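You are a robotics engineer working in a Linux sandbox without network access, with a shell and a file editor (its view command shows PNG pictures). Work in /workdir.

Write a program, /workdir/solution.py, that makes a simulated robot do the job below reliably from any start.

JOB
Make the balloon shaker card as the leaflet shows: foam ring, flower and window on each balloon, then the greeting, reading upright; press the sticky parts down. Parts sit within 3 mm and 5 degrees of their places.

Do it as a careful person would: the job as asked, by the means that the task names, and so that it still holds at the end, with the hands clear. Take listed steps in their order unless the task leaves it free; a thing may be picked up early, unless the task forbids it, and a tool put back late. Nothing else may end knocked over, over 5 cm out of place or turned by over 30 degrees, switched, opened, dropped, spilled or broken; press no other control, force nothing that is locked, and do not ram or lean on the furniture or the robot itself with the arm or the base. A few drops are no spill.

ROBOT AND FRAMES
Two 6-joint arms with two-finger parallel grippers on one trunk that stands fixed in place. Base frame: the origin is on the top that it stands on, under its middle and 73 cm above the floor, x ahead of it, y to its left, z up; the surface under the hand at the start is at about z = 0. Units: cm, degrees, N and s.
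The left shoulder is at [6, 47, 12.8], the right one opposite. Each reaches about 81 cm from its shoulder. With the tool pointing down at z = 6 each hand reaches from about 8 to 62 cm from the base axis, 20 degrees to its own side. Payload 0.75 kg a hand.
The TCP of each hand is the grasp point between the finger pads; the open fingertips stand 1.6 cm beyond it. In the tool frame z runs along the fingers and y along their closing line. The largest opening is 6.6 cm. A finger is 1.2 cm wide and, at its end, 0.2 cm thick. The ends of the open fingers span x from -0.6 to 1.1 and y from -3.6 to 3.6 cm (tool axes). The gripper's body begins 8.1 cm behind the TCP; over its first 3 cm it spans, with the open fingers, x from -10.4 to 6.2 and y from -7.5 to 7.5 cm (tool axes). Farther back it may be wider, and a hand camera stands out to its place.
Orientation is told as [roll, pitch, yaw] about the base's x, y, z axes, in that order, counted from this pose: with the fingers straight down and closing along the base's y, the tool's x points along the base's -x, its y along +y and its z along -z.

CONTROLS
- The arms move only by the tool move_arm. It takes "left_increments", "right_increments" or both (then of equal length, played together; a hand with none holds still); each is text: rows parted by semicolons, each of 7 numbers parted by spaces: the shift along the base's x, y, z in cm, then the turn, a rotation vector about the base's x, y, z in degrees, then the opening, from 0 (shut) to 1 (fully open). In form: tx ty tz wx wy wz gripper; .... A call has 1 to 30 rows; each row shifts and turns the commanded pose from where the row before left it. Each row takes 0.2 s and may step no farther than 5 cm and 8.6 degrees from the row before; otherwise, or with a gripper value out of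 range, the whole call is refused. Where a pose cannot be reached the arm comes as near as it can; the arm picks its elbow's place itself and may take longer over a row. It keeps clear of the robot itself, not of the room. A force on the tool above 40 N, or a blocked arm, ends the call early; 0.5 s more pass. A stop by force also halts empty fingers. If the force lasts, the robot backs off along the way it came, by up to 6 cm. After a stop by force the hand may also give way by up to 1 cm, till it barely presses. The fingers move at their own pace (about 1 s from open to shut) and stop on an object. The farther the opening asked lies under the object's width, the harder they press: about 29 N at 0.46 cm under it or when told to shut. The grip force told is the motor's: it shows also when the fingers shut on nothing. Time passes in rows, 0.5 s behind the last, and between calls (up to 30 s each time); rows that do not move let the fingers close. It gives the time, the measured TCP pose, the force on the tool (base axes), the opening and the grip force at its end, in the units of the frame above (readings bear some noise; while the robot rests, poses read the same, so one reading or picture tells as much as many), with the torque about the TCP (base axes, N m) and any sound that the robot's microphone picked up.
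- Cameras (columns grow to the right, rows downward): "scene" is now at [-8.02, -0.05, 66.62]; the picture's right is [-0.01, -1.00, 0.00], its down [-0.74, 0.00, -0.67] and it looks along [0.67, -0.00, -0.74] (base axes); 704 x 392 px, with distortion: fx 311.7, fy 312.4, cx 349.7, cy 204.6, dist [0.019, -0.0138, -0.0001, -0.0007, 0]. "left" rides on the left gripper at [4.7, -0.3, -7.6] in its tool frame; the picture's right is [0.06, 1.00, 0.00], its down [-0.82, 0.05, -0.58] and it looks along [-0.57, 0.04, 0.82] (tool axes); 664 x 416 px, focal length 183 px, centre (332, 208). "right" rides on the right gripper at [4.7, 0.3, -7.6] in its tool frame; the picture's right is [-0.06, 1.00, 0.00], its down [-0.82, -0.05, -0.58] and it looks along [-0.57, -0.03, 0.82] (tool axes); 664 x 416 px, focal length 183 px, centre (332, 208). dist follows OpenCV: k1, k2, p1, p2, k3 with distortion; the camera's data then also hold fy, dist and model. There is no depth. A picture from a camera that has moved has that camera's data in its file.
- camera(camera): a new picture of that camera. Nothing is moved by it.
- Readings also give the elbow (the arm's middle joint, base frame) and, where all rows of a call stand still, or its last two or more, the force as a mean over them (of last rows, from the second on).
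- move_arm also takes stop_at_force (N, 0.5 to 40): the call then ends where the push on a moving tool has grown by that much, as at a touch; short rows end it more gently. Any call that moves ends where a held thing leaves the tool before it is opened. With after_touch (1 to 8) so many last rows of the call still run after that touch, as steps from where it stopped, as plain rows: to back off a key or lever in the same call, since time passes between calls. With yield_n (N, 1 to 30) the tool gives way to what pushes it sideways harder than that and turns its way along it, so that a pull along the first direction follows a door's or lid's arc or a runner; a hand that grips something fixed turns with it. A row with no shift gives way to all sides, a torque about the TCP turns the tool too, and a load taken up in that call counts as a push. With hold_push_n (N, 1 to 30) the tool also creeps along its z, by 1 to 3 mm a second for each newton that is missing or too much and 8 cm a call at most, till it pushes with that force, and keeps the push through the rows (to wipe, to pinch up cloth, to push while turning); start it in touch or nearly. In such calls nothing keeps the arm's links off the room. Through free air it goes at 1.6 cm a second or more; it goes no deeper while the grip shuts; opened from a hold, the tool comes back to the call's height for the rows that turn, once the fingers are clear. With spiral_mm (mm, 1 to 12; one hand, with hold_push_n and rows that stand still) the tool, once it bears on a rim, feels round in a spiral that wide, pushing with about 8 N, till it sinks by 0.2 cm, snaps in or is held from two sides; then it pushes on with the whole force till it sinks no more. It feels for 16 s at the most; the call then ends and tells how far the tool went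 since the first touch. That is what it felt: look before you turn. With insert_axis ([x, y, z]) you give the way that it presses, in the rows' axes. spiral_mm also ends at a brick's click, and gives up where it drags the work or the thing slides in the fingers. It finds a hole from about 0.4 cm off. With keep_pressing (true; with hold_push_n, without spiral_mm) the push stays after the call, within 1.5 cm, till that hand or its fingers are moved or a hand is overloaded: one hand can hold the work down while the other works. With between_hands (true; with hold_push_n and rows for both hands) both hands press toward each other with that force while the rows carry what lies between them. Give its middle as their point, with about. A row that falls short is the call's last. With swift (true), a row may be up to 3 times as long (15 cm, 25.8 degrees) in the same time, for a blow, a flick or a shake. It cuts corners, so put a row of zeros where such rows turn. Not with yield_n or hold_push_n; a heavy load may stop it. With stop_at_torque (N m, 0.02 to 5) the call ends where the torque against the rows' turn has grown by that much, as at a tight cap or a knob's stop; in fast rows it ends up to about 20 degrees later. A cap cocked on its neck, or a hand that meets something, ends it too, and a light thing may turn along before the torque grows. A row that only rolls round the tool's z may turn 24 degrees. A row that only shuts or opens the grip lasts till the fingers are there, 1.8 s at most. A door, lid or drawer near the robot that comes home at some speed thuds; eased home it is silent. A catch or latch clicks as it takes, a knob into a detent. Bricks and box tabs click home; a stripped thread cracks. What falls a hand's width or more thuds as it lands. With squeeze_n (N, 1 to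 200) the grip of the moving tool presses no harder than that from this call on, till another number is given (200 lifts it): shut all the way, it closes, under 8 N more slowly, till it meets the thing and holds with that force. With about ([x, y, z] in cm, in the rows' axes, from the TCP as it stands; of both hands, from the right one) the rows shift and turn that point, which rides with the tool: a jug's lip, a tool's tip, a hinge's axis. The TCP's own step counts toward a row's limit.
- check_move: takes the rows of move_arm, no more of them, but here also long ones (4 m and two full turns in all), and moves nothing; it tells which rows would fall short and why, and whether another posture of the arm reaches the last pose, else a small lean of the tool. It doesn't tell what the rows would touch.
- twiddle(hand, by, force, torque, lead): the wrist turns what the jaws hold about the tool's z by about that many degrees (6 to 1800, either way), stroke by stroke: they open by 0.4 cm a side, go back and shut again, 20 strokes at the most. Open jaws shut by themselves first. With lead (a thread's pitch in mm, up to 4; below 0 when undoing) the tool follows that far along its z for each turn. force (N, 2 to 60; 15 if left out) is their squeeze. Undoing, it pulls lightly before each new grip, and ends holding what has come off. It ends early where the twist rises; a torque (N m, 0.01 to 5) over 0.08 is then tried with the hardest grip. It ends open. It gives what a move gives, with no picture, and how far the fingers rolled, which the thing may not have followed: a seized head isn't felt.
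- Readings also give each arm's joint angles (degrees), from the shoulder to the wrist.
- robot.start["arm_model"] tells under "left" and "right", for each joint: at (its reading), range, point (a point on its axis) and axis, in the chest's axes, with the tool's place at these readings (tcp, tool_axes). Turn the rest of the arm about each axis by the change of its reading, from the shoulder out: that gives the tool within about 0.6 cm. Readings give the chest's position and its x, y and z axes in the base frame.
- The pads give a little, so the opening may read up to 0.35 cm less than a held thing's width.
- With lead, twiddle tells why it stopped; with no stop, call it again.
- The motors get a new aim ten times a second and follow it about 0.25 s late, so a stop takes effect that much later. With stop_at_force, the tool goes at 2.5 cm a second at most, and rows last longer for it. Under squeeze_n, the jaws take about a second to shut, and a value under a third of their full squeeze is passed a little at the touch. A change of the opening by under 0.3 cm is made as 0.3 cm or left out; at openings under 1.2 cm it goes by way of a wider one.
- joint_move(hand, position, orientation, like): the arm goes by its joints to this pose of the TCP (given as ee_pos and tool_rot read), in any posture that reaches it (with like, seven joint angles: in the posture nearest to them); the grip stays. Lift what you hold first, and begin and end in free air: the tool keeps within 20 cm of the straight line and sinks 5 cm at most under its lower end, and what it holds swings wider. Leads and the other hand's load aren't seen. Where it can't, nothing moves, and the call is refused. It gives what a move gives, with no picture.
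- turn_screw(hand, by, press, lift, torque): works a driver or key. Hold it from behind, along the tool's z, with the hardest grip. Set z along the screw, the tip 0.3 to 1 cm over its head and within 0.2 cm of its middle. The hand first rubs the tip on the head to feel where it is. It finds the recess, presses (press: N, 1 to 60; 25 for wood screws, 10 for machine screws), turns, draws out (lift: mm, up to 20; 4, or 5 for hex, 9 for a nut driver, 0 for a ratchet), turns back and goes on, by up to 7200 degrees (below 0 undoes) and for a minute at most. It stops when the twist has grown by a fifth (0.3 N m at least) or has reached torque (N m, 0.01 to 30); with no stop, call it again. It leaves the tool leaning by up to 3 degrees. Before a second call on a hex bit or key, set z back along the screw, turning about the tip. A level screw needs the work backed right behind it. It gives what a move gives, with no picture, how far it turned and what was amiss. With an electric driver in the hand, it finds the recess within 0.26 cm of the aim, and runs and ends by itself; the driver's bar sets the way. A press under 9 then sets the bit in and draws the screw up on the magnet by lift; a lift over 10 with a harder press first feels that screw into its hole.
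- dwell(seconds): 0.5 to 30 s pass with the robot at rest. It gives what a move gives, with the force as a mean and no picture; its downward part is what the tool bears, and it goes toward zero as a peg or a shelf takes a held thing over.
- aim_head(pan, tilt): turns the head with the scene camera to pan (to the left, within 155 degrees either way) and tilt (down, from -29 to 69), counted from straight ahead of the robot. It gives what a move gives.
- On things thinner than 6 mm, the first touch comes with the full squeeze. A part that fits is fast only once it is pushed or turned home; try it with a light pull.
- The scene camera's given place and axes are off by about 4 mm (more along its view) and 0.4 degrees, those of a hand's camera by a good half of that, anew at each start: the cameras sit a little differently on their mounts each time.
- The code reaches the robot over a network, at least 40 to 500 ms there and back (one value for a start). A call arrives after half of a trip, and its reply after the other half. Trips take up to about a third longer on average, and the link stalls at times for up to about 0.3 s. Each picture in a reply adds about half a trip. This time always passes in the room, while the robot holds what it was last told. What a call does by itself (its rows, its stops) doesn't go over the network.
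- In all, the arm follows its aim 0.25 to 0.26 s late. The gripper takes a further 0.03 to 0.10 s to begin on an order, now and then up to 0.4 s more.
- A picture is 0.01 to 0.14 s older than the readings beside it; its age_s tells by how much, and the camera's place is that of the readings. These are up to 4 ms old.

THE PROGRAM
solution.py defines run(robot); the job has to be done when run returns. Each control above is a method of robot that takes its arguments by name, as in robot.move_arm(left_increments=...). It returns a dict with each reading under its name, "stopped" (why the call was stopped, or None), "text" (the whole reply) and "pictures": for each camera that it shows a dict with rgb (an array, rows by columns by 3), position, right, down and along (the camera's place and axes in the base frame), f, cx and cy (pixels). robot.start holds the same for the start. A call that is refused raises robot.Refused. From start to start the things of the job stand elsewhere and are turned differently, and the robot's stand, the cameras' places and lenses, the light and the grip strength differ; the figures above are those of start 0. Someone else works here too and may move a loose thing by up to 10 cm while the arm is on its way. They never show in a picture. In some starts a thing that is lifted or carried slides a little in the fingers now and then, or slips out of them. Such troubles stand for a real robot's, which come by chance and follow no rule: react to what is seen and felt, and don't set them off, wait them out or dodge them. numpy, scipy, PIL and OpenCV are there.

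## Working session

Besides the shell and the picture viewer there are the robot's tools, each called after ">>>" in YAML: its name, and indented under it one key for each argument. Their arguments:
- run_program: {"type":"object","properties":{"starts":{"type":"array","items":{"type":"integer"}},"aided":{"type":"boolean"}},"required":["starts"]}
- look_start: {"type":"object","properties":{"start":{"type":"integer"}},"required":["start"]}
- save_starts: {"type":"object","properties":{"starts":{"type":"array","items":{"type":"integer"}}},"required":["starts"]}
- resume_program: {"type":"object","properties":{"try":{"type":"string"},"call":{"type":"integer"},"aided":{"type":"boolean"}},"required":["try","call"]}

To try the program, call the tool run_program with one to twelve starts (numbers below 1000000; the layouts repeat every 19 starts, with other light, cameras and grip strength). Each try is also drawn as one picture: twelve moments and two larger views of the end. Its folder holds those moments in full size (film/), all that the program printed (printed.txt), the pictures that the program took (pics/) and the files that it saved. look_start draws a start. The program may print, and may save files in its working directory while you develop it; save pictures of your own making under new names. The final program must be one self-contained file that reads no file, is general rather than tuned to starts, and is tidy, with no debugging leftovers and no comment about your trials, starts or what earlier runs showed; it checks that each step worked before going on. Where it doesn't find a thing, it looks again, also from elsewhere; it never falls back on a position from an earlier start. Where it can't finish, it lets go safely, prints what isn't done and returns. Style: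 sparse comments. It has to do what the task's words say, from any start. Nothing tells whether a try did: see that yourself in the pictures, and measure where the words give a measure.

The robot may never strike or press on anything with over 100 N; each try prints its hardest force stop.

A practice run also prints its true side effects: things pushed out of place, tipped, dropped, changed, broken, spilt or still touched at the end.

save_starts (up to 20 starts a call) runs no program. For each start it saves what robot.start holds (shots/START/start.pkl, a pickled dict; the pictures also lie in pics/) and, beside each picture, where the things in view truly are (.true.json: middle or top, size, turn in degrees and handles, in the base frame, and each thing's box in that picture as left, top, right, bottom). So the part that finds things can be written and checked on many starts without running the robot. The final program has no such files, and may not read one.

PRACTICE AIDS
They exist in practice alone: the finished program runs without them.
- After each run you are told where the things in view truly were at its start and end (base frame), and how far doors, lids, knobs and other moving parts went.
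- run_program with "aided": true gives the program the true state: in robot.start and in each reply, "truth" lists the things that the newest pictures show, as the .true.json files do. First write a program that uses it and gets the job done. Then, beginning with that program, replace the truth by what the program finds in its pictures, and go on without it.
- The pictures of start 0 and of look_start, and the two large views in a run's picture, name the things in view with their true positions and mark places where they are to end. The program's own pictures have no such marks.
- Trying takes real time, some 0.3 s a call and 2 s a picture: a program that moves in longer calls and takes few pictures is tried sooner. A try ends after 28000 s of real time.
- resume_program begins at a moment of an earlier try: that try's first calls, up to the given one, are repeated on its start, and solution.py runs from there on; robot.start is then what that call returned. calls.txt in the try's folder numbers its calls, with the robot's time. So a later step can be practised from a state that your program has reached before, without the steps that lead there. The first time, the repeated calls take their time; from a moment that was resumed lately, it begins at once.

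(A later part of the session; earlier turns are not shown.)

```bash
cd /workdir/dev; cat src/a_geom.py src/b_kit.py src/c_vision.py
```

```text
"""Makes the balloon shaker card: foam rings, flowers, windows, then the greeting.

Lengths are in cm, angles in degrees, forces in N. Poses are 4 x 4 matrices, in the board frame
(under the middle of the cutting mat) unless they belong to an arm.
"""
from contextlib import suppress
from dataclasses import dataclass
from itertools import groupby, product

import cv2
import numpy as np
from scipy.ndimage import gaussian_filter1d
from scipy.optimize import linprog
from scipy.spatial.transform import Rotation


class Trouble(Exception):
    """A step did not work."""


class Slip(Trouble):
    """The fingers felt their load go."""


# ---------------------------------------------------------------- geometry

UP = np.array([0.0, 0.0, 1.0])
inv = np.linalg.inv
norm = np.linalg.norm


def turn(rotvec):
    return Rotation.from_rotvec(rotvec, degrees=True).as_matrix()


def pose(rot=np.eye(3), pos=(0, 0, 0)):
    out = np.eye(4)
    out[:3, :3], out[:3, 3] = rot, pos
    return out


def flat(pos, yaw=0.0):
    return pose(turn(UP * yaw), pos)


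def yaw_of(frame):
    return np.degrees(np.arctan2(-frame[0, 1], frame[1, 1]))


def tilt_of(frame):
    return np.degrees(np.arccos(min(abs(frame[2, 2]), 1.0)))


def apply(frame, points):
    return np.asarray(points) @ frame[:3, :3].T + frame[:3, 3]


def nudge(frame, step):
    """Shifts a frame by step[:3] and turns it in place by step[3:]."""
    return pose(turn(step[3:]) @ frame[:3, :3], frame[:3, 3] + step[:3])


def raised(frame, by):
    return pose(frame[:3, :3], frame[:3, 3] + UP * by)


def at_height(frame, z):
    return raised(frame, z - frame[2, 3])


def levelled(frame, most=0.0):
    """The frame with its tilt cut down to most."""
    axis = np.cross(frame[:3, 2], UP)
    return nudge(frame, np.r_[0, 0, 0, axis / (norm(axis) + 1e-9) * max(tilt_of(frame) - most, 0)])


def apart(a, b):
    return norm((a - b)[:2, 3])


def gap(goal, frame):
    rotvec = Rotation.from_matrix(goal[:3, :3] @ frame[:3, :3].T).as_rotvec(degrees=True)
    return np.r_[goal[:3, 3] - frame[:3, 3], rotvec]


def wrap(angle, period=360.0):
    return (angle + period / 2) % period - period / 2


# An outline is an array of point pairs: a point on an edge and one just ahead, counterclockwise.

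def segment(a, b, step=0.5, trim=0.0):
    a, b = np.array(a, float), np.array(b, float)
    length = norm(b - a)
    count = max(2, round((length - 2 * trim) / step))
    along = trim + (np.arange(count) + 0.5) / count * (length - 2 * trim)
    return a + (along[:, None] + [0, 0.01])[..., None] * (b - a) / length


def rectangle(half, z=0.0, step=0.5, trim=0.0):
    corners = [(half[0] * i, half[1] * j, z) for i, j in ((1, -1), (1, 1), (-1, 1), (-1, -1), (1, -1))]
    return np.concatenate([segment(a, b, step, trim) for a, b in zip(corners, corners[1:])])


def arc(radius, centre=(0, 0, 0), start=0.0, end=360.0, count=72):
    angle = np.radians(start + (np.arange(count)[:, None] + 0.5) / count * (end - start) + [0, 0.3])
    return np.stack([np.cos(angle), np.sin(angle), 0 * angle], -1) * radius + centre


def petals(radius):
    petal = arc(0.3 * radius, (0.7 * radius, 0, 0), -70, 70, 9)
    return np.concatenate([apply(flat((0, 0, 0), angle), petal) for angle in range(0, 360, 45)])


# ---------------------------------------------------------------- the kit

MAT_Z, CARD_Z, STAND_Z = 1.7, 1.8, 2.6
MAT_HALF = np.array([12.0, 37.0])
CARD_HALF = np.array([6.35, 8.9])
CARD_LIFTED = 0.35
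GRID = 2.5
RING_THICK = 0.5
WHITE = (0.11, -0.06)


def tint_of(rgb):
    """Log red/green and log blue/green."""
    logs = np.log(rgb + 10)
    return logs[..., ::2] - logs[..., 1:2]


@dataclass(eq=False)
class Part:
    """A flat part. Its pose is that of its underside's middle; place is where it belongs on the card."""
    name: str
    kind: str
    half: float
    hole: float
    thick: float
    tint: tuple  # against the mat's colour
    place: tuple
    half_length: float = 0.0
    pose: np.ndarray = None
    stand: np.ndarray = None
    astray: bool = False  # it may lie tilted, and on anything
    stuck: bool = False  # it would not come off the card

    @property
    def reach(self):
        return max(self.half, self.half_length)

    @property
    def sticky(self):
        return self.kind != "flower"

    @property
    def period(self):
        """The turn after which the part looks the same; None if it is round."""
        return {"flower": 45.0, "greeting": 360.0}.get(self.kind)

    def outline(self):
        if self.kind == "greeting":
            return rectangle((self.half, self.half_length), step=0.2, trim=0.1)
        if self.kind == "flower":
            return petals(self.half)
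        return np.concatenate([arc(self.half), arc(self.hole)[:, ::-1]])

    def rim(self):
        return self.outline()[:, 0] if self.kind == "greeting" else arc(self.half, count=24)[:, 0]

    def beyond(self, xy):
        """How far points lie outside the part's rim."""
        if self.kind == "greeting":
            return (np.abs(xy) - (self.half, self.half_length)).max(-1)
        return norm(xy, axis=-1) - self.half * (0.93 if self.kind == "flower" else 1)

    def depth(self, xy):
        """How far points lie outside the part's coloured face."""
        return np.maximum(self.beyond(xy), self.hole - norm(xy, axis=-1)) if self.hole else self.beyond(xy)

    def covers(self, xy):
        return (self.depth(xy) if self.kind == "ring" else self.beyond(xy)) < 0

    def likeness(self, rgb):
        """From 0 to 1: how much of the part's colour there is in balanced pixels."""
        tint, own = tint_of(rgb), np.array(self.tint, np.float32)
        if self.kind == "ring":
            return np.exp(-np.square(tint - own).sum(-1) / (2 * 0.07 ** 2)) * np.clip(rgb.mean(-1) / 65 - 2, 0.3, 1)
        along, aside = tint @ own / (own @ own), tint @ (own[::-1] * [-1, 1]) / (own @ own)
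        return np.clip(1.3 * (along - 1.5 * np.abs(aside)) - 0.1, 0, 1).astype(np.float32)


def kit():
    """The parts, in the leaflet's order."""
    pink, teal, orange = (2.0, 5.3), (2.9, -0.7), (1.5, -5.8)
    return [
        Part("large ring", "ring", 2.8, 2.26, RING_THICK, WHITE, (*pink, 0)),
        Part("medium ring", "ring", 2.4, 1.86, RING_THICK, WHITE, (*teal, 0)),
        Part("small ring", "ring", 2.0, 1.46, RING_THICK, WHITE, (*orange, 0)),
        Part("gold flower", "flower", 1.6, 0.53, 0.3, (0.31, -1.2), (*pink, 0)),
        Part("purple flower", "flower", 1.25, 0.42, 0.3, (0.47, 0.62), (*teal, 0)),
        Part("red flower", "flower", 0.9, 0.3, 0.3, (1.1, 0.05), (*orange, 0)),
        Part("pink window", "window", 2.9, 2.24, 0.12, (0.8, 0.33), (*pink, RING_THICK)),
        Part("teal window", "window", 2.5, 1.85, 0.12, (-0.85, 0.0), (*teal, RING_THICK)),
        Part("orange window", "window", 2.1, 1.43, 0.12, (0.57, -0.85), (*orange, RING_THICK)),
        Part("greeting", "greeting", 0.9, 0.0, 0.3, (-0.12, 0.52), (-4.4, 0.0, 0), half_length=4.2),
    ]


def grid_lines():
    x, y = MAT_HALF - 1
    xs = np.r_[-x, np.arange(-(x // GRID), x // GRID + 1) * GRID, x]
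    ys = np.r_[-y, np.arange(-(y // GRID), y // GRID + 1) * GRID, y]
    return np.concatenate([segment((v, -y, MAT_Z), (v, y, MAT_Z), 0.62) for v in xs] +
                          [segment((-x, v, MAT_Z), (x, v, MAT_Z), 0.62) for v in ys])


MAT_GRID = grid_lines()
MAT_RIM = rectangle(MAT_HALF, MAT_Z, 0.6)
CARD_RIM = rectangle(CARD_HALF, 0.0, 0.3, 0.3)


# ---------------------------------------------------------------- vision

FIXED = 0.01  # prior for what is known not to change
LEVEL_PRIOR = [0.3, 0.3, FIXED, FIXED, FIXED, 5]
TILTED_PRIOR = [0.3, 0.3, 0.2, 8, 8, 5]
WIDE_REACHES = (8, 5, 3, 2, 2)
COLOURED_LAYER = {"flower": (0.14, 0.2), "greeting": (0.22, 0.25)}  # heights over the underside


def camera_pose(picture):
    axes = np.transpose([picture["right"], picture["down"], picture["along"]])
    return pose(Rotation.from_matrix(axes).as_matrix(), picture["position"])


class View:
    """A picture, with its camera's pose in the board frame."""

    def __init__(self, picture, camera):
        self.rgb = np.asarray(picture["rgb"], np.float32)
        self.focal = np.array([picture["f"], picture.get("fy", picture["f"])])
        self.centre = np.array([picture["cx"], picture["cy"]]) - 0.5
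        self.dist = picture.get("dist")
        self.camera = camera
        self.free = np.ones(self.rgb.shape[:2], np.uint8)

    def project(self, points, camera=None):
        camera = self.camera if camera is None else camera
        local = (points - camera[:3, 3]) @ camera[:3, :3]
        xy = local[..., :2] / np.maximum(local[..., 2:], 0.05)
        if self.dist is not None:
            r2 = np.minimum((xy ** 2).sum(-1, keepdims=True), 3.0)
            xy = xy * (1 + self.dist[0] * r2 + self.dist[1] * r2 ** 2)
        return xy * self.focal + self.centre

    def sample(self, uv, image=None):
        image = self.rgb if image is None else image
        if not len(uv):
            raise Trouble("the picture shows nothing to go by")
        grid = np.clip(uv, -9, 9999).astype(np.float32).reshape(len(uv), -1, 2)
        return cv2.remap(image, grid, None, cv2.INTER_LINEAR).reshape(uv.shape[:-1] + image.shape[2:])

    def sees(self, uv):
        return self.sample(uv, self.free) > 0

    def hide(self, points, margin=3):
        outline = np.clip(self.project(points), -5000, 5000).astype(np.int32)
        cv2.fillPoly(self.free, [outline], 0)
        cv2.polylines(self.free, [outline], True, 0, 2 * margin)

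    def balance(self, points):
        """Scales the colours so that the mat at these points is mid grey."""
        uv = self.project(points)
        seen = self.sample(uv)[self.sees(uv)]
        if len(seen) > 10:
            tints = tint_of(seen)
            alike = norm(tints[:, None] - tints, axis=-1) < 0.025
            self.rgb = self.rgb * (130 / (np.median(seen[alike[alike.sum(1).argmax()]], axis=0) + 1))

    def match(self, measure, depth, centre, span, size, scale, yaws=(0.0,)):
        """Slides a shape over a level plane; returns its best pose and how far it stands out there."""
        band = 0.25 + 1.5 / scale
        rim = int((size + band) * scale)
        x, y = (np.arange(-n, n + 1) / scale for n in (np.multiply(span, scale).astype(int) + rim))
        points = np.stack(np.meshgrid(x, y, [0], indexing="ij"), -1)[:, :, 0] + centre
        uv = self.project(points)
        seen = self.sees(uv).astype(np.float32)
        image = measure(self.sample(uv)) * seen
        stencil = np.stack(np.mgrid[-rim:rim + 1, -rim:rim + 1], -1) / scale

        def mean(mask):
            mask = mask.astype(np.float32) / np.float32(mask.sum())
            total, cover = (cv2.matchTemplate(layer, mask, cv2.TM_CCORR) for layer in (image, seen))
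            return total / np.where(cover > 0.5, cover, np.nan)

        best, found = -1.0, flat(centre)
        for yaw in yaws:
            outside = depth(stencil @ turn(UP * yaw)[:2, :2])
            inner, outer = mean((outside < 0) & (outside > -2 * band)), mean((outside > 0.1) & (outside < band))
            score = np.nan_to_num((inner - outer) / (np.abs(inner) + np.abs(outer) + 0.3), nan=-1)
            i, j = np.unravel_index(score.argmax(), score.shape)
            if score[i, j] > best:
                best, found = score[i, j], flat(points[i + rim, j + rim], yaw)
        return found, float(best)

    def seek(self, uv, reach, respond):
        """Looks across each point of a projected outline for the peak of respond(colour profile)."""
        tangent = uv[:, 1] - uv[:, 0]
        tangent /= norm(tangent, axis=1, keepdims=True) + 1e-9
        normal = tangent[:, ::-1] * [-1, 1]
        offsets = np.arange(-2 * reach - 8, 2 * reach + 9) / 2
        across = uv[:, :1] + offsets[:, None] * normal[:, None]
        profile = sum(self.sample(across + k * tangent[:, None]) for k in (-1, 0, 1)) / 3
        free = cv2.erode(self.sample(across, self.free), np.ones((1, 7), np.uint8))
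        response = (respond(profile) * free)[:, 7:-7]
        best = response[:, 1:-1].argmax(1) + 1
        a, b, c = (response[np.arange(len(uv)), best + k] for k in (-1, 0, 1))
        peak = (b >= a) & (b >= c) & (a > 0) & (c > 0)
        offset = offsets[7:-7][best] + 0.25 * (a - c) / np.minimum(a - 2 * b + c, -1e-6) * peak
        return normal, offset, np.clip(b, 0, 1) * peak


def slope(signal, sigma=1.5):
    return gaussian_filter1d(signal, sigma, axis=1, order=1) * sigma * 2.5


def ridge(signal):
    middle = gaussian_filter1d(signal, 1.3, axis=1)
    left, right = np.roll(middle, 5, 1), np.roll(middle, -5, 1)
    return middle - (left + right) / 2 - np.abs(left - right) * 0.3


def soft(response, half):
    response = np.maximum(response, 0)
    return response / (response + half)


def blueness(rgb):
    return np.log((rgb[..., 2] + 10) / (rgb[..., 0] + 10))


def lightness(rgb):
    return np.log(np.clip(rgb.mean(-1), 100, 220))


def mat_rim(profile):
    return soft(-slope(blueness(profile), 2.0) - 0.15, 0.4)


def bright_rim(profile):
    grey = profile.mean(-1)
    return soft(-slope(grey) / (gaussian_filter1d(grey, 4, axis=1) + 10) - 0.1, 0.4)


def dark_rim(profile):
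    grey = profile.mean(-1)
    return soft(slope(grey) / (gaussian_filter1d(grey, 4, axis=1) + 10) - 0.1, 0.4)


def light_line(profile):
    grey = profile.mean(-1)
    return soft(ridge(grey) / (gaussian_filter1d(grey, 6, axis=1) + 10) - 0.015, 0.06)


def align(view, features, prior, reaches):
    """Fits a small motion so that outlines fall on their edges in the picture.

    A feature is (outline, respond, place), where place(points, step) projects points under the motion;
    prior is the motion's expected size. Returns the motion and, for each feature, how many of its points
    were in view and how many found their edge.
    """
    step = np.zeros(len(prior))
    stiffness = np.diag(1 / np.square(prior))
    seen, found = np.zeros((2, len(features)))
    for reach in reaches:
        rows = []
        for index, (outline, respond, place) in enumerate(features):
            uv = place(outline, step)
            keep = view.sees(uv[:, 0]) if len(uv) else []
            seen[index] = np.sum(keep)
            if seen[index]:
                normal, offset, weight = view.seek(uv[keep], reach, respond)
                moved = [place(outline[keep, 0], step + 0.01 * e) - uv[keep, 0] for e in np.eye(len(step))]
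                jacobian = (np.array(moved) * normal).sum(-1).T / 0.01
                rows.append(np.column_stack([jacobian, offset, weight, np.full(len(offset), index)]))
        if not rows:
            break
        rows = np.concatenate(rows)
        jacobian, (offset, weight, owner) = rows[:, :-3], rows[:, -3:].T
        change = np.zeros(len(step))
        for scale in np.geomspace(reach / 2, max(reach / 8, 0.35), 8):
            w = weight / (1 + ((offset - jacobian @ change) / scale) ** 2) ** 2
            change = np.linalg.solve(jacobian.T @ (jacobian * w[:, None]) + stiffness,
                                     jacobian.T @ (w * offset) - stiffness @ step)
        step += change
        hits = (np.abs(offset - jacobian @ change) < 0.7) & (weight > 0.15)
        found = np.bincount(owner[hits].astype(int), minlength=len(features))
    return step, seen, found


def fit_part(view, part, guess, prior, reaches=(5, 3, 2, 2), squash=0.0, axes=np.eye(3)):
    """Refines a part's pose on its silhouette; also returns the share of the outline that fits."""
    def moved(step):
        return nudge(guess, (step.reshape(2, 3) @ axes.T).ravel())

    def colour_edge(profile):
        grey = profile.mean(-1)
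        change = norm(slope(profile - 0.7 * grey[..., None]), axis=-1) / (gaussian_filter1d(grey, 6, axis=1) + 10)
        like = gaussian_filter1d(part.likeness(profile), 1.0, axis=1)
        return soft(change - 0.015, 0.12) * soft(np.roll(like, 3, 1) - 0.6 * np.roll(like, -4, 1), 0.03)

    def place(points, step):
        return view.project(apply(moved(step), points))

    layer = COLOURED_LAYER.get(part.kind, (0, part.thick))
    bottom, top = (part.outline() * [1 + squash / 2, 1 - squash, 1] + UP * z for z in layer)
    outward = np.cross(bottom[:, 1] - bottom[:, 0], UP) / norm(bottom[:, 1] - bottom[:, 0], axis=1)[:, None]
    sight = apply(inv(guess), view.camera[:3, 3]) - bottom[:, 0]
    wall = (sight * outward).sum(-1) / norm(sight, axis=1)
    features = [(np.where(wall[:, None, None] > 0, bottom, top), colour_edge, place)]
    if part.kind == "ring":
        features.append((top[wall > 0.25], bright_rim, place))
    step, seen, found = align(view, features, prior, reaches)
    return moved(step), found[0] / max(seen[0], 0.4 * len(top))


def find_part(view, part, centre, span, scale, yaws=None):
    """Searches around centre for a part that lies level; returns its rough pose and a score."""
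    if part.kind != "greeting":
        yaws = (0.0,)
    elif yaws is None:
        yaws = np.arange(-90.0, 90.0, 6.0)
    size = np.hypot(part.half, part.half_length)
    top, score = view.match(part.likeness, part.depth, centre + UP * part.thick * 0.6, span, size, scale, yaws)
    return raised(top, -part.thick * 0.6), score


def on_petals(view, part, guess):
    """Turns a flower's guessed pose onto its petals."""
    if part.kind != "flower":
        return guess
    rim = arc(0.93 * part.half, UP * part.thick * 0.6, count=96)[:, 0]
    uv = view.project(apply(guess, rim))
    like = part.likeness(view.sample(uv))
    seen = view.sees(uv)
    wave = ((like - (like * seen).sum() / max(seen.sum(), 1)) * seen * np.exp(8j * np.arctan2(rim[:, 1], rim[:, 0])))
    return guess @ flat((0, 0, 0), np.angle(wave.sum(), deg=True) / 8)


def reads_backward(view, part):
    """Tells by the gap between the greeting's words, which lies before its middle."""
    x, y = np.meshgrid(np.linspace(-0.25, 0.25, 7), np.linspace(-1.0, 1.0, 41))
    uv = view.project(apply(part.pose, np.stack([x, y, np.full_like(x, part.thick)], -1)))
    ink = gaussian_filter1d(view.sample(uv)[..., 0].mean(1), 2.0)
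    return view.sees(uv).all() and ink[:20].min() < 0.8 * ink[21:].min()
```

```bash
cd /workdir/dev; cat src/d_board.py src/e_arm.py
```

```text
class Board:
    """The cutting mat in the base frame, with the card and the parts on it."""

    def __init__(self):
        self.frame = np.eye(4)
        self.card = None
        self.card_off = 0.0  # how high the last hand view showed it lifted; infinite if it did not show
        self.parts = kit()

    def home(self, part):
        return self.card @ pose(pos=part.place)

    def on_card(self, points, margin=0.0):
        return (np.abs(apply(inv(self.card), points)[..., :2]) < CARD_HALF + margin).all(-1)

    def surface(self, points, without):
        """The height of whatever lies under these points, but for one part."""
        height = np.where(self.on_card(points), CARD_Z, MAT_Z)
        for part in self.parts:
            if part.stand is not None:
                inside = -part.beyond(apply(inv(part.stand), points)[..., :2])
                boss = 0.2 * (part.kind == "ring") * (inside > 0.6)
                height = np.maximum(height, (STAND_Z + boss) * (inside > 0.3))
            if part is not without and part.pose is not None:
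                top = part.pose[2, 3] + part.thick
                height = np.maximum(height, top * part.covers(apply(inv(part.pose), points)[..., :2]))
        return height

    def rest(self, part, frame):
        """The pose in which a part comes to lie when it is let down from a level pose."""
        grid = np.mgrid[-22:23, -22:23].reshape(2, -1).T * part.reach / 22
        xy = grid[part.covers(grid)]
        heights = self.surface(apply(frame, np.c_[xy, np.zeros(len(xy))]), part)
        along_x, along_y, z = linprog([0, 0, 1], -np.c_[xy, np.ones(len(xy))], -heights, bounds=(None, None)).x
        return at_height(frame, z) @ pose(turn(np.degrees(np.arctan([along_y, -along_x, 0]))))

    def recognise(self, view, part, centre, span):
        """Finds a part that may lie tilted and at any height; returns its pose and the share of it that fits."""
        found, score = find_part(view, part, np.r_[centre[:2], np.clip(centre[2], MAT_Z, STAND_Z)], (span, span), 7.0)
        if score < 0.05:
            return found, 0.0
        eye = view.camera[:3, 3]
        sight = (found[:3, 3] - eye) / (found[2, 3] - eye[2])
        heading = yaw_of(part.pose) + wrap(yaw_of(found) - yaw_of(part.pose), 180)

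        def level_at(z):
            return flat(eye + sight * (z - eye[2]), heading)

        levels = [CARD_Z if self.on_card(found[:3, 3]) else MAT_Z] + [STAND_Z] * (part.stand is None)
        guesses = [level_at(z) for z in levels]
        fits = [fit_part(view, part, on_petals(view, part, guess), LEVEL_PRIOR) for guess in guesses]
        for z in np.arange(MAT_Z, STAND_Z + 0.7, 0.15):
            lying = self.rest(part, level_at(z))
            if abs(lying[2, 3] - z) < 0.16 and all(norm(gap(lying, other)) > 0.3 for other in guesses):
                guesses.append(lying)
        for guess in guesses:
            fitted, share = fit_part(view, part, on_petals(view, part, guess), TILTED_PRIOR, WIDE_REACHES)
            lying = self.rest(part, flat(fitted[:3, 3], yaw_of(fitted)))
            lying[:2, 3] += sight[:2] * (lying[2, 3] - fitted[2, 3])
            settled, settled_share = fit_part(view, part, lying, LEVEL_PRIOR)
            fits.append((settled, settled_share) if settled_share > share - 0.05 else (fitted, share - 0.05))
        return max(fits, key=lambda fit: fit[1])

    def find(self, picture):
        """Finds the mat and the card in a picture of the scene camera; returns that view."""
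        def box(half):
            return lambda xy: (np.abs(xy) - half).max(-1)

        view = View(picture, camera_pose(picture))
        mat, _ = view.match(blueness, box(MAT_HALF), np.array([35, 0, MAT_Z]), (20, 30), norm(MAT_HALF), 1.0,
                            np.arange(-45.0, 46.0, 1.5))
        camera = inv(at_height(mat, 0)) @ view.camera
        rim = MAT_RIM, mat_rim, lambda points, step: view.project(points, nudge(camera, step))
        step, _, found = align(view, [rim], [1, 1, 0.5, 0.3, 0.3, 1], [8, 4, 2, 2])
        log("mat", step, 0, found)
        if found[0] < 0.35 * len(MAT_RIM):
            raise Trouble("the cutting mat is not in sight")
        view.camera = nudge(camera, step)
        frame = camera_pose(picture) @ inv(view.camera)
        frame = flat(apply(frame, UP * MAT_Z) * [1, 1, 0], yaw_of(frame))
        if self.card is None or norm(gap(frame, self.frame)) > 1.5:
            self.frame = frame
        view.balance(MAT_GRID[:, 0] + [0.9, 0.9, 0])

        card, _ = view.match(lightness, box(CARD_HALF), UP * CARD_Z, MAT_HALF - 5, norm(CARD_HALF), 3.0,
                             np.arange(-90.0, 90.0, 3.0))
        rim = CARD_RIM, bright_rim, lambda points, step: view.project(apply(nudge(card, step), points))
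        step, _, found = align(view, [rim], [0.5, 0.5, FIXED, FIXED, FIXED, 2], [3, 2, 2])
        log("card", 0, card[:2, 3], yaw_of(card), step, 0, found)
        if found[0] < 0.4 * len(CARD_RIM):
            raise Trouble("the card is not in sight")
        ways = [flat(nudge(card, step)[:3, 3], yaw_of(card) + step[5] + yaw) for yaw in (0, 180)]
        if self.card is None:
            self.card = max(ways, key=lambda way: self.pinkness(view, way))
        card = min(ways, key=lambda way: norm(gap(way, self.card)))
        if self.card_off > 1 or apart(card, self.card) > 1:
            self.move_card(card)
        return view

    def move_card(self, card):
        for part in self.parts:
            if part.pose is not None and self.on_card(part.pose[:3, 3]):
                part.pose = card @ inv(self.card) @ part.pose
        self.card, self.card_off = card, 0.0

    def pinkness(self, view, card):
        largest = self.parts[0]
        points = apply(card, arc(largest.half / 2, largest.place)[:, 0])
        return np.median(tint_of(view.sample(view.project(points)))[:, 0])

    def track(self, view):
        """Corrects a hand camera's pose on the mat's grid and rim, and the card's pose with it."""
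        def fit(camera, wide):
            def on_mat(points, step):
                return view.project(points, nudge(camera, step[:6]))

            def on_card(points, step):
                return on_mat(apply(self.card @ flat((*step[6:8], 0), step[8]), points), step)

            def near(outline, distance):
                return outline[norm(outline[:, 0] - camera[:3, 3], axis=1) < distance]

            prior = [0.8, 0.8, 0.8, 3, 3, 3]
            if wide:
                features = [(near(MAT_RIM, 60), mat_rim, on_mat), (CARD_RIM, bright_rim, on_card)]
                step, _, _ = align(view, features, prior + [FIXED] * 3, [30, 20, 10, 5, 3])
                return fit(nudge(camera, step[:6]), False)
            grid = near(MAT_GRID[~self.on_card(MAT_GRID[:, 0], 0.6)], 2.2 * (camera[2, 3] - MAT_Z))
            features = [(grid, light_line, on_mat), (near(MAT_RIM, 40), mat_rim, on_mat),
                        (CARD_RIM, bright_rim, on_card)]
            step, seen, found = align(view, features, prior + [0.07, 0.07, 0.25], [7, 4, 2, 2])
            return found.sum(), nudge(camera, step[:6]), step[6:], seen, found

        support, camera, shift, seen, found = max((fit(view.camera, wide) for wide in (False, True)),
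                                                  key=lambda result: result[0])
        log("track", seen, found, shift)
        if support < max(60, 0.25 * seen.sum()):
            raise Trouble("the hand camera has lost the mat")
        view.camera = camera
        if seen[2] > 50 and norm(camera[:3, 3] - self.card[:3, 3]) < 22:
            self.card_off = 0.0
            if found[2] < 0.75 * seen[2]:
                self.follow_card(view)
            elif found[2] > 50:
                self.card = self.card @ flat((*shift[:2], 0), shift[2])
        points = MAT_GRID[:, 0] + [0.9, 0.9, 0]
        view.balance(points[~self.on_card(points, 1.0) & (norm(points - camera[:3, 3], axis=1) < 25)])

    def follow_card(self, view):
        """Measures a card that has left its known pose, and goes along with it unless it is being lifted."""
        rim = CARD_RIM, bright_rim, lambda points, step: view.project(apply(nudge(self.card, step), points))
        step, seen, found = align(view, [rim], [0.3, 0.3, 0.3, 2, 2, 1], [16, 8, 4, 2, 2])
        log("say", "card offset", step, seen, found)
        self.card_off = step[2] if found[0] > 0.4 * seen[0] else np.inf
        if self.card_off < CARD_LIFTED and norm(step[:2]) > 0.15:
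            self.move_card(nudge(self.card, step * [1, 1, 0, 0, 0, 1]))


# ---------------------------------------------------------------- arms

DOWN = np.diag([-1.0, 1.0, -1.0])
TIP = pose(pos=(0.25, 0.0, 1.6))  # middle of the fingertips' ends in the tool frame
MAX_OPENING = 6.6
JOINTS = [0, 1, 3, 4, 5, 6]
JOINT_PLAY = np.array([0.14, 0.85, 0.33, 0.12, 0.17, 0.11])  # half the dead band that friction leaves
JOINT_SCATTER = np.array([0.06, 0.13, 0.2, 0.11, 0.2, 0.1])
JOINT_STIFFNESS = np.array([7.0, 7.0, 8.0, 3.0, 3.0, 3.0])  # N cm per square degree
SHOULDER = [1]
LEVEL_JOINTS = [0, 3, 4, 5]  # these hardly change the fingertips' height


def level(pos, yaw, lean=0.0):
    """A pose of the fingertips: pointing down, leaning outward about their closing line."""
    return pose(turn(UP * yaw) @ turn([0, -lean, 0]) @ DOWN, pos)


def eased(count):
    return 1 - np.linspace(1, 0, count + 1)[1:] ** 1.4


class Chain:
    """Kinematics of one arm, from its joints to the fingertips."""

    def __init__(self, model, chest):
        self.at = np.array(model["at"])[JOINTS]
        self.range = np.array(model["range"])[JOINTS]
        self.points = apply(chest, np.array(model["point"])[JOINTS])
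        axes = np.array(model["axis"])[JOINTS] @ chest[:3, :3].T
        self.axes = axes / norm(axes, axis=1, keepdims=True)
        tool = pose(Rotation.from_matrix(np.transpose(model["tool_axes"])).as_matrix(), model["tcp"])
        self.end = chest @ tool @ TIP

    def forward(self, q):
        frame, axes, points = np.eye(4), [], []
        for rot, axis, point in zip(turn(self.axes * (q - self.at)[:, None]), self.axes, self.points):
            axes.append(frame[:3, :3] @ axis)
            points.append(apply(frame, point))
            frame = frame @ pose(rot, point - rot @ point)
        end = frame @ self.end
        return end, np.vstack([np.radians(np.cross(axes, end[:3, 3] - points).T), np.transpose(axes)])

    def inverse(self, goal, q):
        for _ in range(30):
            end, jacobian = self.forward(q)
            change = np.linalg.solve(jacobian.T @ jacobian + 1e-5 * np.eye(6), jacobian.T @ gap(goal, end))
            q = q + change / max(1.0, np.abs(change).max() / 15)
            if np.abs(change).max() < 1e-3:
                break
        return q

    def reaches(self, goal, q):
        """Whether a pose can be had with the elbow well bent and no joint near its stop."""
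        q = self.inverse(goal, q)
        return (norm(gap(goal, self.forward(q)[0])) < 0.05 and q[2] > 44
                and (np.abs(q - self.range.mean(1)) < np.diff(self.range)[:, 0] / 2 - 5).all())


class Arm:
    """Moves the fingertips by the arm's readings, leading each joint by the play that its friction leaves."""

    def __init__(self, robot, side):
        self.robot, self.side = robot, side
        start = robot.start
        self.chain = Chain(start["arm_model"][side], pose(np.transpose(start["chest axes"]), start["chest position"]))
        self.read(start)
        self.aim = self.end
        self.grip = min(self.width / MAX_OPENING, 1.0)
        self.bands = np.column_stack([np.zeros(6), JOINT_PLAY])
        self.doubt = np.array([np.diag([0.3 + play, 0.2 * play]) ** 2 for play in JOINT_PLAY])

    def read(self, reply):
        rot = Rotation.from_euler("xyz", reply[self.side + "_tool_rot"], degrees=True).as_matrix() @ DOWN
        self.end = pose(rot, reply[self.side + "_ee_pos"]) @ TIP
        q = np.array(reply[self.side + "_joint angles"])[JOINTS]
        end, jacobian = self.chain.forward(q)
        weight = jacobian.T / np.square([0.02, 0.02, 0.02, 0.08, 0.08, 0.08])
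        self.q = q + np.linalg.solve(weight @ jacobian + np.eye(6) / 0.06 ** 2, weight @ gap(self.end, end))
        self.width = reply[self.side + "_gripper_width"]
        self.squeeze = reply[self.side + "_finger_force"]
        self.force = np.array(reply.get(self.side + "_mean force", reply[self.side + "_wrist_force"]))

    def send(self, aims, **options):
        rows, still = [], all(aim is self.aim for aim in aims)
        for aim in aims:
            step = gap(aim @ inv(TIP), self.aim @ inv(TIP))
            count = int(max(norm(step[:3]) / 4.9, norm(step[3:]) / 8.4)) + 1
            rows += [" ".join(f"{v:.4f}" for v in (*step / count, self.grip))] * count
            self.aim = aim
        for first in range(0, len(rows), 30):
            reply = self.robot.move_arm(**{self.side + "_increments": ";".join(rows[first:first + 30])}, **options)
            self.read(reply)
            log("move", self.side, self.aim, reply)
            if reply["stopped"]:
                if not still:
                    self.resume()
                raise (Slip if "held thing" in reply["stopped"] else Trouble)(reply["stopped"])

    def swing(self, goal):
        """Moves by the joints to a pose in free air, after which the commanded pose is known exactly."""
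        tool = goal @ inv(TIP)
        angles = Rotation.from_matrix(tool[:3, :3] @ DOWN).as_euler("xyz", degrees=True)
        like = np.insert(self.chain.inverse(goal, self.q), 2, 0.0)
        self.read(self.robot.joint_move(hand=self.side, position=tool[:3, 3].tolist(), orientation=angles.tolist(),
                                        like=like.tolist()))
        self.aim = goal

    def resume(self):
        """Gives the arm a known aim where it stands, after a call that ended early."""
        self.aim = self.end
        with suppress(self.robot.Refused):
            self.swing(self.chain.forward(self.q + self.band(self.q)[0])[0])

    def band(self, q):
        """Middle and half width of each joint's dead band; the shoulder's grows with its load."""
        return self.bands[:, 0], self.bands[:, 1] + 0.6 * np.sin(np.radians(q[1])) * np.eye(6)[1]

    def follow(self, path, free=True):
        """Runs the joints through a path and leaves them free of strain; in free air it learns their play."""
        start, last = self.q, self.chain.inverse(self.aim, self.q)
        ways = np.sign(np.diff(path, axis=0, prepend=[start]))
        middle, half = self.band(start)
        aims = list(np.linspace(last, start + middle + ways[0] * half * 0.9, 4)[1:])
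        for q, way in zip(path, ways):
            middle, half = self.band(q)
            aims.append(q + middle + way * half)
        aims += [aims[-1], aims[-1], q + middle]
        moving = ways.any(0)
        self.send([self.chain.forward(np.where(moving, aim, last))[0] for aim in aims])
        log("learn", self.side, start, q, self.q, way, aims[-2] - self.q, self.bands.copy(), None, free)
        self.doubt += np.diag([0.008, 0.003]) ** 2 * (np.abs(q - start).max() + 3) ** 2
        for j in np.flatnonzero(moving & free):
            row = np.array([1, way[j]])
            gain = self.doubt[j] @ row / (row @ self.doubt[j] @ row + JOINT_SCATTER[j] ** 2)
            self.bands[j] += gain * np.clip(q[j] - self.q[j], -1.5, 1.5)
            self.doubt[j] -= np.outer(gain, row @ self.doubt[j])
        self.bands[:, 0] += 0.5 * (q - self.q) * (~moving & free)

    def move(self, goal, speed):
        """Goes along a straight line, at speed cm a row."""
        q, path = self.q, []
        origin, total = self.chain.forward(q)[0], gap(goal, self.end)
        for share in eased(int(max(norm(total[:3]) / speed, norm(total[3:]) / 7) * 1.4) + 3):
            q = self.chain.inverse(nudge(origin, total * share), q)
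            path.append(q)
        if norm(gap(nudge(origin, total), self.chain.forward(q)[0])) > 0.5:
            raise Trouble(f"the {self.side} arm cannot reach that far")
        self.follow(np.array(path))

    def trim(self, step, joints, free=True):
        """Makes a short step with those of the joints whose help outweighs their scatter."""
        tolerance = np.array([0.05, 0.05, 0.1, 1.5, 1.5, 0.6])
        jacobian, step = self.chain.forward(self.q)[1] / tolerance[:, None], step / tolerance
        options = []
        for mask in list(product((False, True), repeat=len(joints)))[1:]:
            chosen, change = np.compress(mask, joints), np.zeros(6)
            change[chosen] = np.linalg.lstsq(jacobian[:, chosen], step, rcond=None)[0]
            scatter = np.square(jacobian * JOINT_SCATTER)[:, chosen].sum()
            options.append((np.square(step - jacobian @ change).sum() + 0.5 * scatter, change))
        change = min(options, key=lambda option: option[0])[1]
        with suppress(Slip):
            self.follow(self.q + np.outer(eased(3 + int(np.abs(change).max() * 1.5)), change), free)

    def shoulder_step(self, rise):
        """How the fingertips move when the shoulder alone raises them by so much."""
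        column = self.chain.forward(self.q)[1][:, SHOULDER[0]]
        return column * rise / column[2]

    def push(self, force, seconds):
        """Bears straight down with about this force; returns the force felt."""
        q = self.q
        levers = -self.chain.forward(q)[1][2]
        middle, half = self.band(q)
        slack = np.sign(levers) * half * (np.abs(levers) > 0.15)

        def bear(forces):
            leads = [levers * f / JOINT_STIFFNESS + slack * min(f / 3, 1) for f in forces]
            self.send([self.chain.forward(q + middle + lead)[0] for lead in leads])

        bear([*np.linspace(0, force, 7), *[force] * 3])
        self.read(self.robot.dwell(seconds=seconds))
        felt = self.force[2]
        bear(np.linspace(force, 0, 4))
        return felt

    def set_opening(self, width, squeeze=200):
        self.grip = min(width / MAX_OPENING, 1.0)
        with suppress(Slip):
            self.send([self.aim] * 2, squeeze_n=squeeze)
```

```bash
cd /workdir/dev; cat src/f_hand.py
```

```text
TRAVEL_Z = 6.0
FINGER_SHADE = np.array([(0.49, 0, 0), (1.3, 1.94, -4), (1.3, 30, -4), (-9, 30, -7), (-9, 0, -7),
                         (-2.6, 0.3, -6), (-0.49, 0, 0)])


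def finger_edges(width):
    edge = np.concatenate([segment((1.04, 1.36, -2.69), (0.49, 0.168, 0), 0.2, 0.3),
                           segment((0.49, 0, 0), (-0.49, 0, 0), 0.07, 0.15),
                           segment((-0.49, 0, 0), (-1.45, 0.268, -2.69), 0.2, 0.3)]) + [0, width / 2, 0]
    return np.concatenate([edge, edge[:, ::-1] * [1, -1, 1]])


class Hand(Arm):
    """An arm guided by its camera, which tells how far the fingertips truly are from their reading."""

    def __init__(self, robot, side, board):
        super().__init__(robot, side)
        self.board = board
        self.outward = 1 if side == "left" else -1
        self.rest = level((30, 40 * self.outward, 24), -45 * self.outward)
        self.rest_q = self.chain.inverse(self.rest, self.q)
        self.parked = False
        self.error = np.zeros(6)
        self.mount = inv(self.end) @ camera_pose(robot.start["pictures"][side])
        self.calibrated = False
        self.load = None
        self.held = None  # the load's pose between the fingertips
        self.source = None  # where the fingertips took it up

    @property
    def tip(self):
        return nudge(inv(self.board.frame) @ self.end, self.error)

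    def reading_for(self, tip):
        return self.board.frame @ nudge(tip, -self.error)

    def reaches(self, tip):
        return all(self.chain.reaches(self.reading_for(at_height(tip, z)), self.rest_q) for z in (tip[2, 3], TRAVEL_Z))

    def go(self, tip, speed=3.0):
        for _ in range(6):
            try:
                return self.move(self.reading_for(tip), speed)
            except Slip:
                if self.load:
                    self.inspect()
        raise Trouble("the load keeps slipping")

    def rise(self, z=TRAVEL_Z):
        if self.tip[2, 3] < z - 0.7:
            self.go(at_height(self.tip, z), speed=0.8)

    def park(self):
        if not self.parked:
            if self.end[2, 3] < 18:
                self.rise()
                self.move(nudge(at_height(self.end, 14), np.r_[-2, 6 * self.outward, 0, 0, 0, 0]), 3.0)
            self.swing(self.rest)
            self.parked = True

    def travel(self, tip):
        """Goes over the things on the board to a place above tip."""
        if self.parked:
            self.parked = False
            self.go(nudge(at_height(tip, 12), np.r_[-1, 4 * self.outward, 0, 0, 0, 0]), speed=4.0)
            if not self.calibrated:
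                self.calibrate()
        if apart(tip, self.tip) > 1.5 or self.tip[2, 3] > TRAVEL_Z:
            self.rise()
            self.go(at_height(tip, TRAVEL_Z))
        elif norm(gap(tip, self.tip)[3:]) > 10:
            self.go(at_height(tip, self.tip[2, 3]))

    def wring(self, angle):
        """Turns the fingers where they stand; goes on where a call ends early."""
        goal = yaw_of(self.tip) + angle
        for _ in range(4):
            remaining = wrap(goal - yaw_of(self.tip))
            if abs(remaining) > 4:
                self.trim(np.r_[0, 0, 0, UP * remaining], LEVEL_JOINTS, free=False)

    def let_go(self):
        """Opens and rises; what may still be in the fingers is first brought back to where it was taken up."""
        if self.parked:
            return
        if self.load:
            self.load.pose, self.load = self.tip @ self.held, None
            if self.width > 0.5 and norm(gap(self.source, self.tip)[:3]) > 1.5:
                with suppress(Trouble, self.robot.Refused):
                    self.rise()
                    self.travel(self.source)
                    self.go(raised(self.source, 0.9), speed=1.0)
        with suppress(Trouble, self.robot.Refused):
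            self.set_opening(self.width + 0.7)
            self.rise()

    def picture(self):
        return self.robot.camera(camera=self.side)["pictures"][self.side]

    def calibrate(self):
        """Finds where the camera sits on the hand, from the outline of the open fingers."""
        self.set_opening(MAX_OPENING)
        view = View(self.picture(), self.mount)
        edges = finger_edges(self.width), dark_rim, lambda points, step: view.project(points, nudge(self.mount, step))
        step, seen, found = align(view, [edges], [0.3, 0.3, 0.3, 0.25, 0.25, 0.25], [24, 16, 8, 4, 2, 2])
        log("calib", self.side, step, seen, found)
        if found[0] < 0.7 * seen[0]:
            raise Trouble(f"the {self.side} camera does not show the fingers clearly")
        self.mount, self.calibrated = nudge(self.mount, step), True
        self.track(view)

    def look(self):
        return self.track(View(self.picture(), self.mount))

    def track(self, view):
        view.camera = self.tip @ self.mount
        for side in (1, -1):
            view.hide(apply(self.tip, (FINGER_SHADE + [0, self.width / 2, 0]) * [1, side, 1]))
        free = view.free.copy()
        if self.load:
            view.hide(apply(self.tip @ self.held, self.load.rim()), 6)
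        log("pre", self.side, cv2.imencode(".jpg", view.rgb.astype(np.uint8), [1, 85])[1], view.camera, self.mount, self.width, self.robot.last.get("truth"), self.board.card, self.load and self.load.name, self.held, state(self.board))
        self.board.track(view)
        view.free = free
        self.error = gap(view.camera @ inv(self.mount), inv(self.board.frame) @ self.end)
        log("look", self.side, self.tip, self.error, self.board.card)
        return view

    def inspect(self):
        """Measures how the load sits between the fingers."""
        view, part = self.look(), self.load
        part.pose = self.tip @ self.held
        if self.squeeze < 0.3 or (part.kind != "ring" and self.width < 2 * part.half - 0.8):
            raise Trouble("it has slipped from the fingers")
        squash = max(1 - (self.width + 0.05) / (2 * part.half), 0) * (part.kind == "ring")
        prior = [0.3, 0.1, 0.15, 1.5, 5, 5 if part.period else FIXED]
        axes = flat((0, 0, 0), yaw_of(self.tip))[:3, :3]
        found, _ = find_part(view, part, part.pose[:3, 3], (1.2, 1.2), 10.0, yaw_of(part.pose) + np.arange(-20, 21, 4))
        if part.kind != "greeting":
            found = on_petals(view, part, pose(part.pose[:3, :3], found[:3, 3]))
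        same, slid = (fit_part(view, part, guess, prior, WIDE_REACHES, squash, axes) for guess in (part.pose, found))
        fitted, share = slid if slid[1] > same[1] + 0.03 else same
        log("part", part.name, "held", fitted, slid[1] - same[1], share)
        if share > 0.35:
            self.held, part.pose = inv(self.tip) @ fitted, fitted
        elif part.kind != "ring":  # white foam hardly shows over the white card
            raise Trouble("it does not sit right in the fingers")

    def miss(self, goal):
        """The way to a pose, as a step in the base frame."""
        return (gap(goal, self.tip).reshape(2, 3) @ self.board.frame[:3, :3].T).ravel()

    def settle(self, goal, width, height, room, sink=0.0):
        """Brings the fingertips within width and height of a goal that has so much room under it.

        The shoulder sees to the height and the other joints to the rest, which is always put right first.
        They may end lower by sink.
        """
        extra = 0.0
        for attempt in range(18):
            miss, slack = self.miss(goal), 1 + attempt / 15
            above = -miss[2]
            there, touching = -sink - height * slack < above < height * slack, above + room < 0.06
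            aside = miss * [1, 1, 0, 1, 1, 1] if there else miss - self.shoulder_step(miss[2])
            slack *= 2.5 if touching else 1
            off = norm(aside[:2]) > width * slack + 0.15 * max(above - 0.3, 0) or abs(aside[5]) > slack
            log("say", "  settle", aside, above)
            if off and not touching:
                self.trim(aside, LEVEL_JOINTS)
            elif off:
                self.trim(self.shoulder_step(0.3), SHOULDER, free=False)
            elif there:
                break
            else:
                drop = above - 0.25 if above > 0.6 and room < 0.5 else above + np.sign(above) * extra
                self.trim(self.shoulder_step(-drop), SHOULDER, free=room + min(above, above - drop) > 0.1)
                stuck = abs(self.miss(goal)[2] + above) < 0.04
                if stuck and 0 < above < 0.25 - room:
                    break
                extra = min(extra + 0.1, 0.3) * stuck

    def hover(self, goal, height):
        """The pose from which the shoulder alone lowers the fingertips onto goal."""
        return nudge(goal, (self.shoulder_step(height).reshape(2, 3) @ self.board.frame[:3, :3]).ravel())
```

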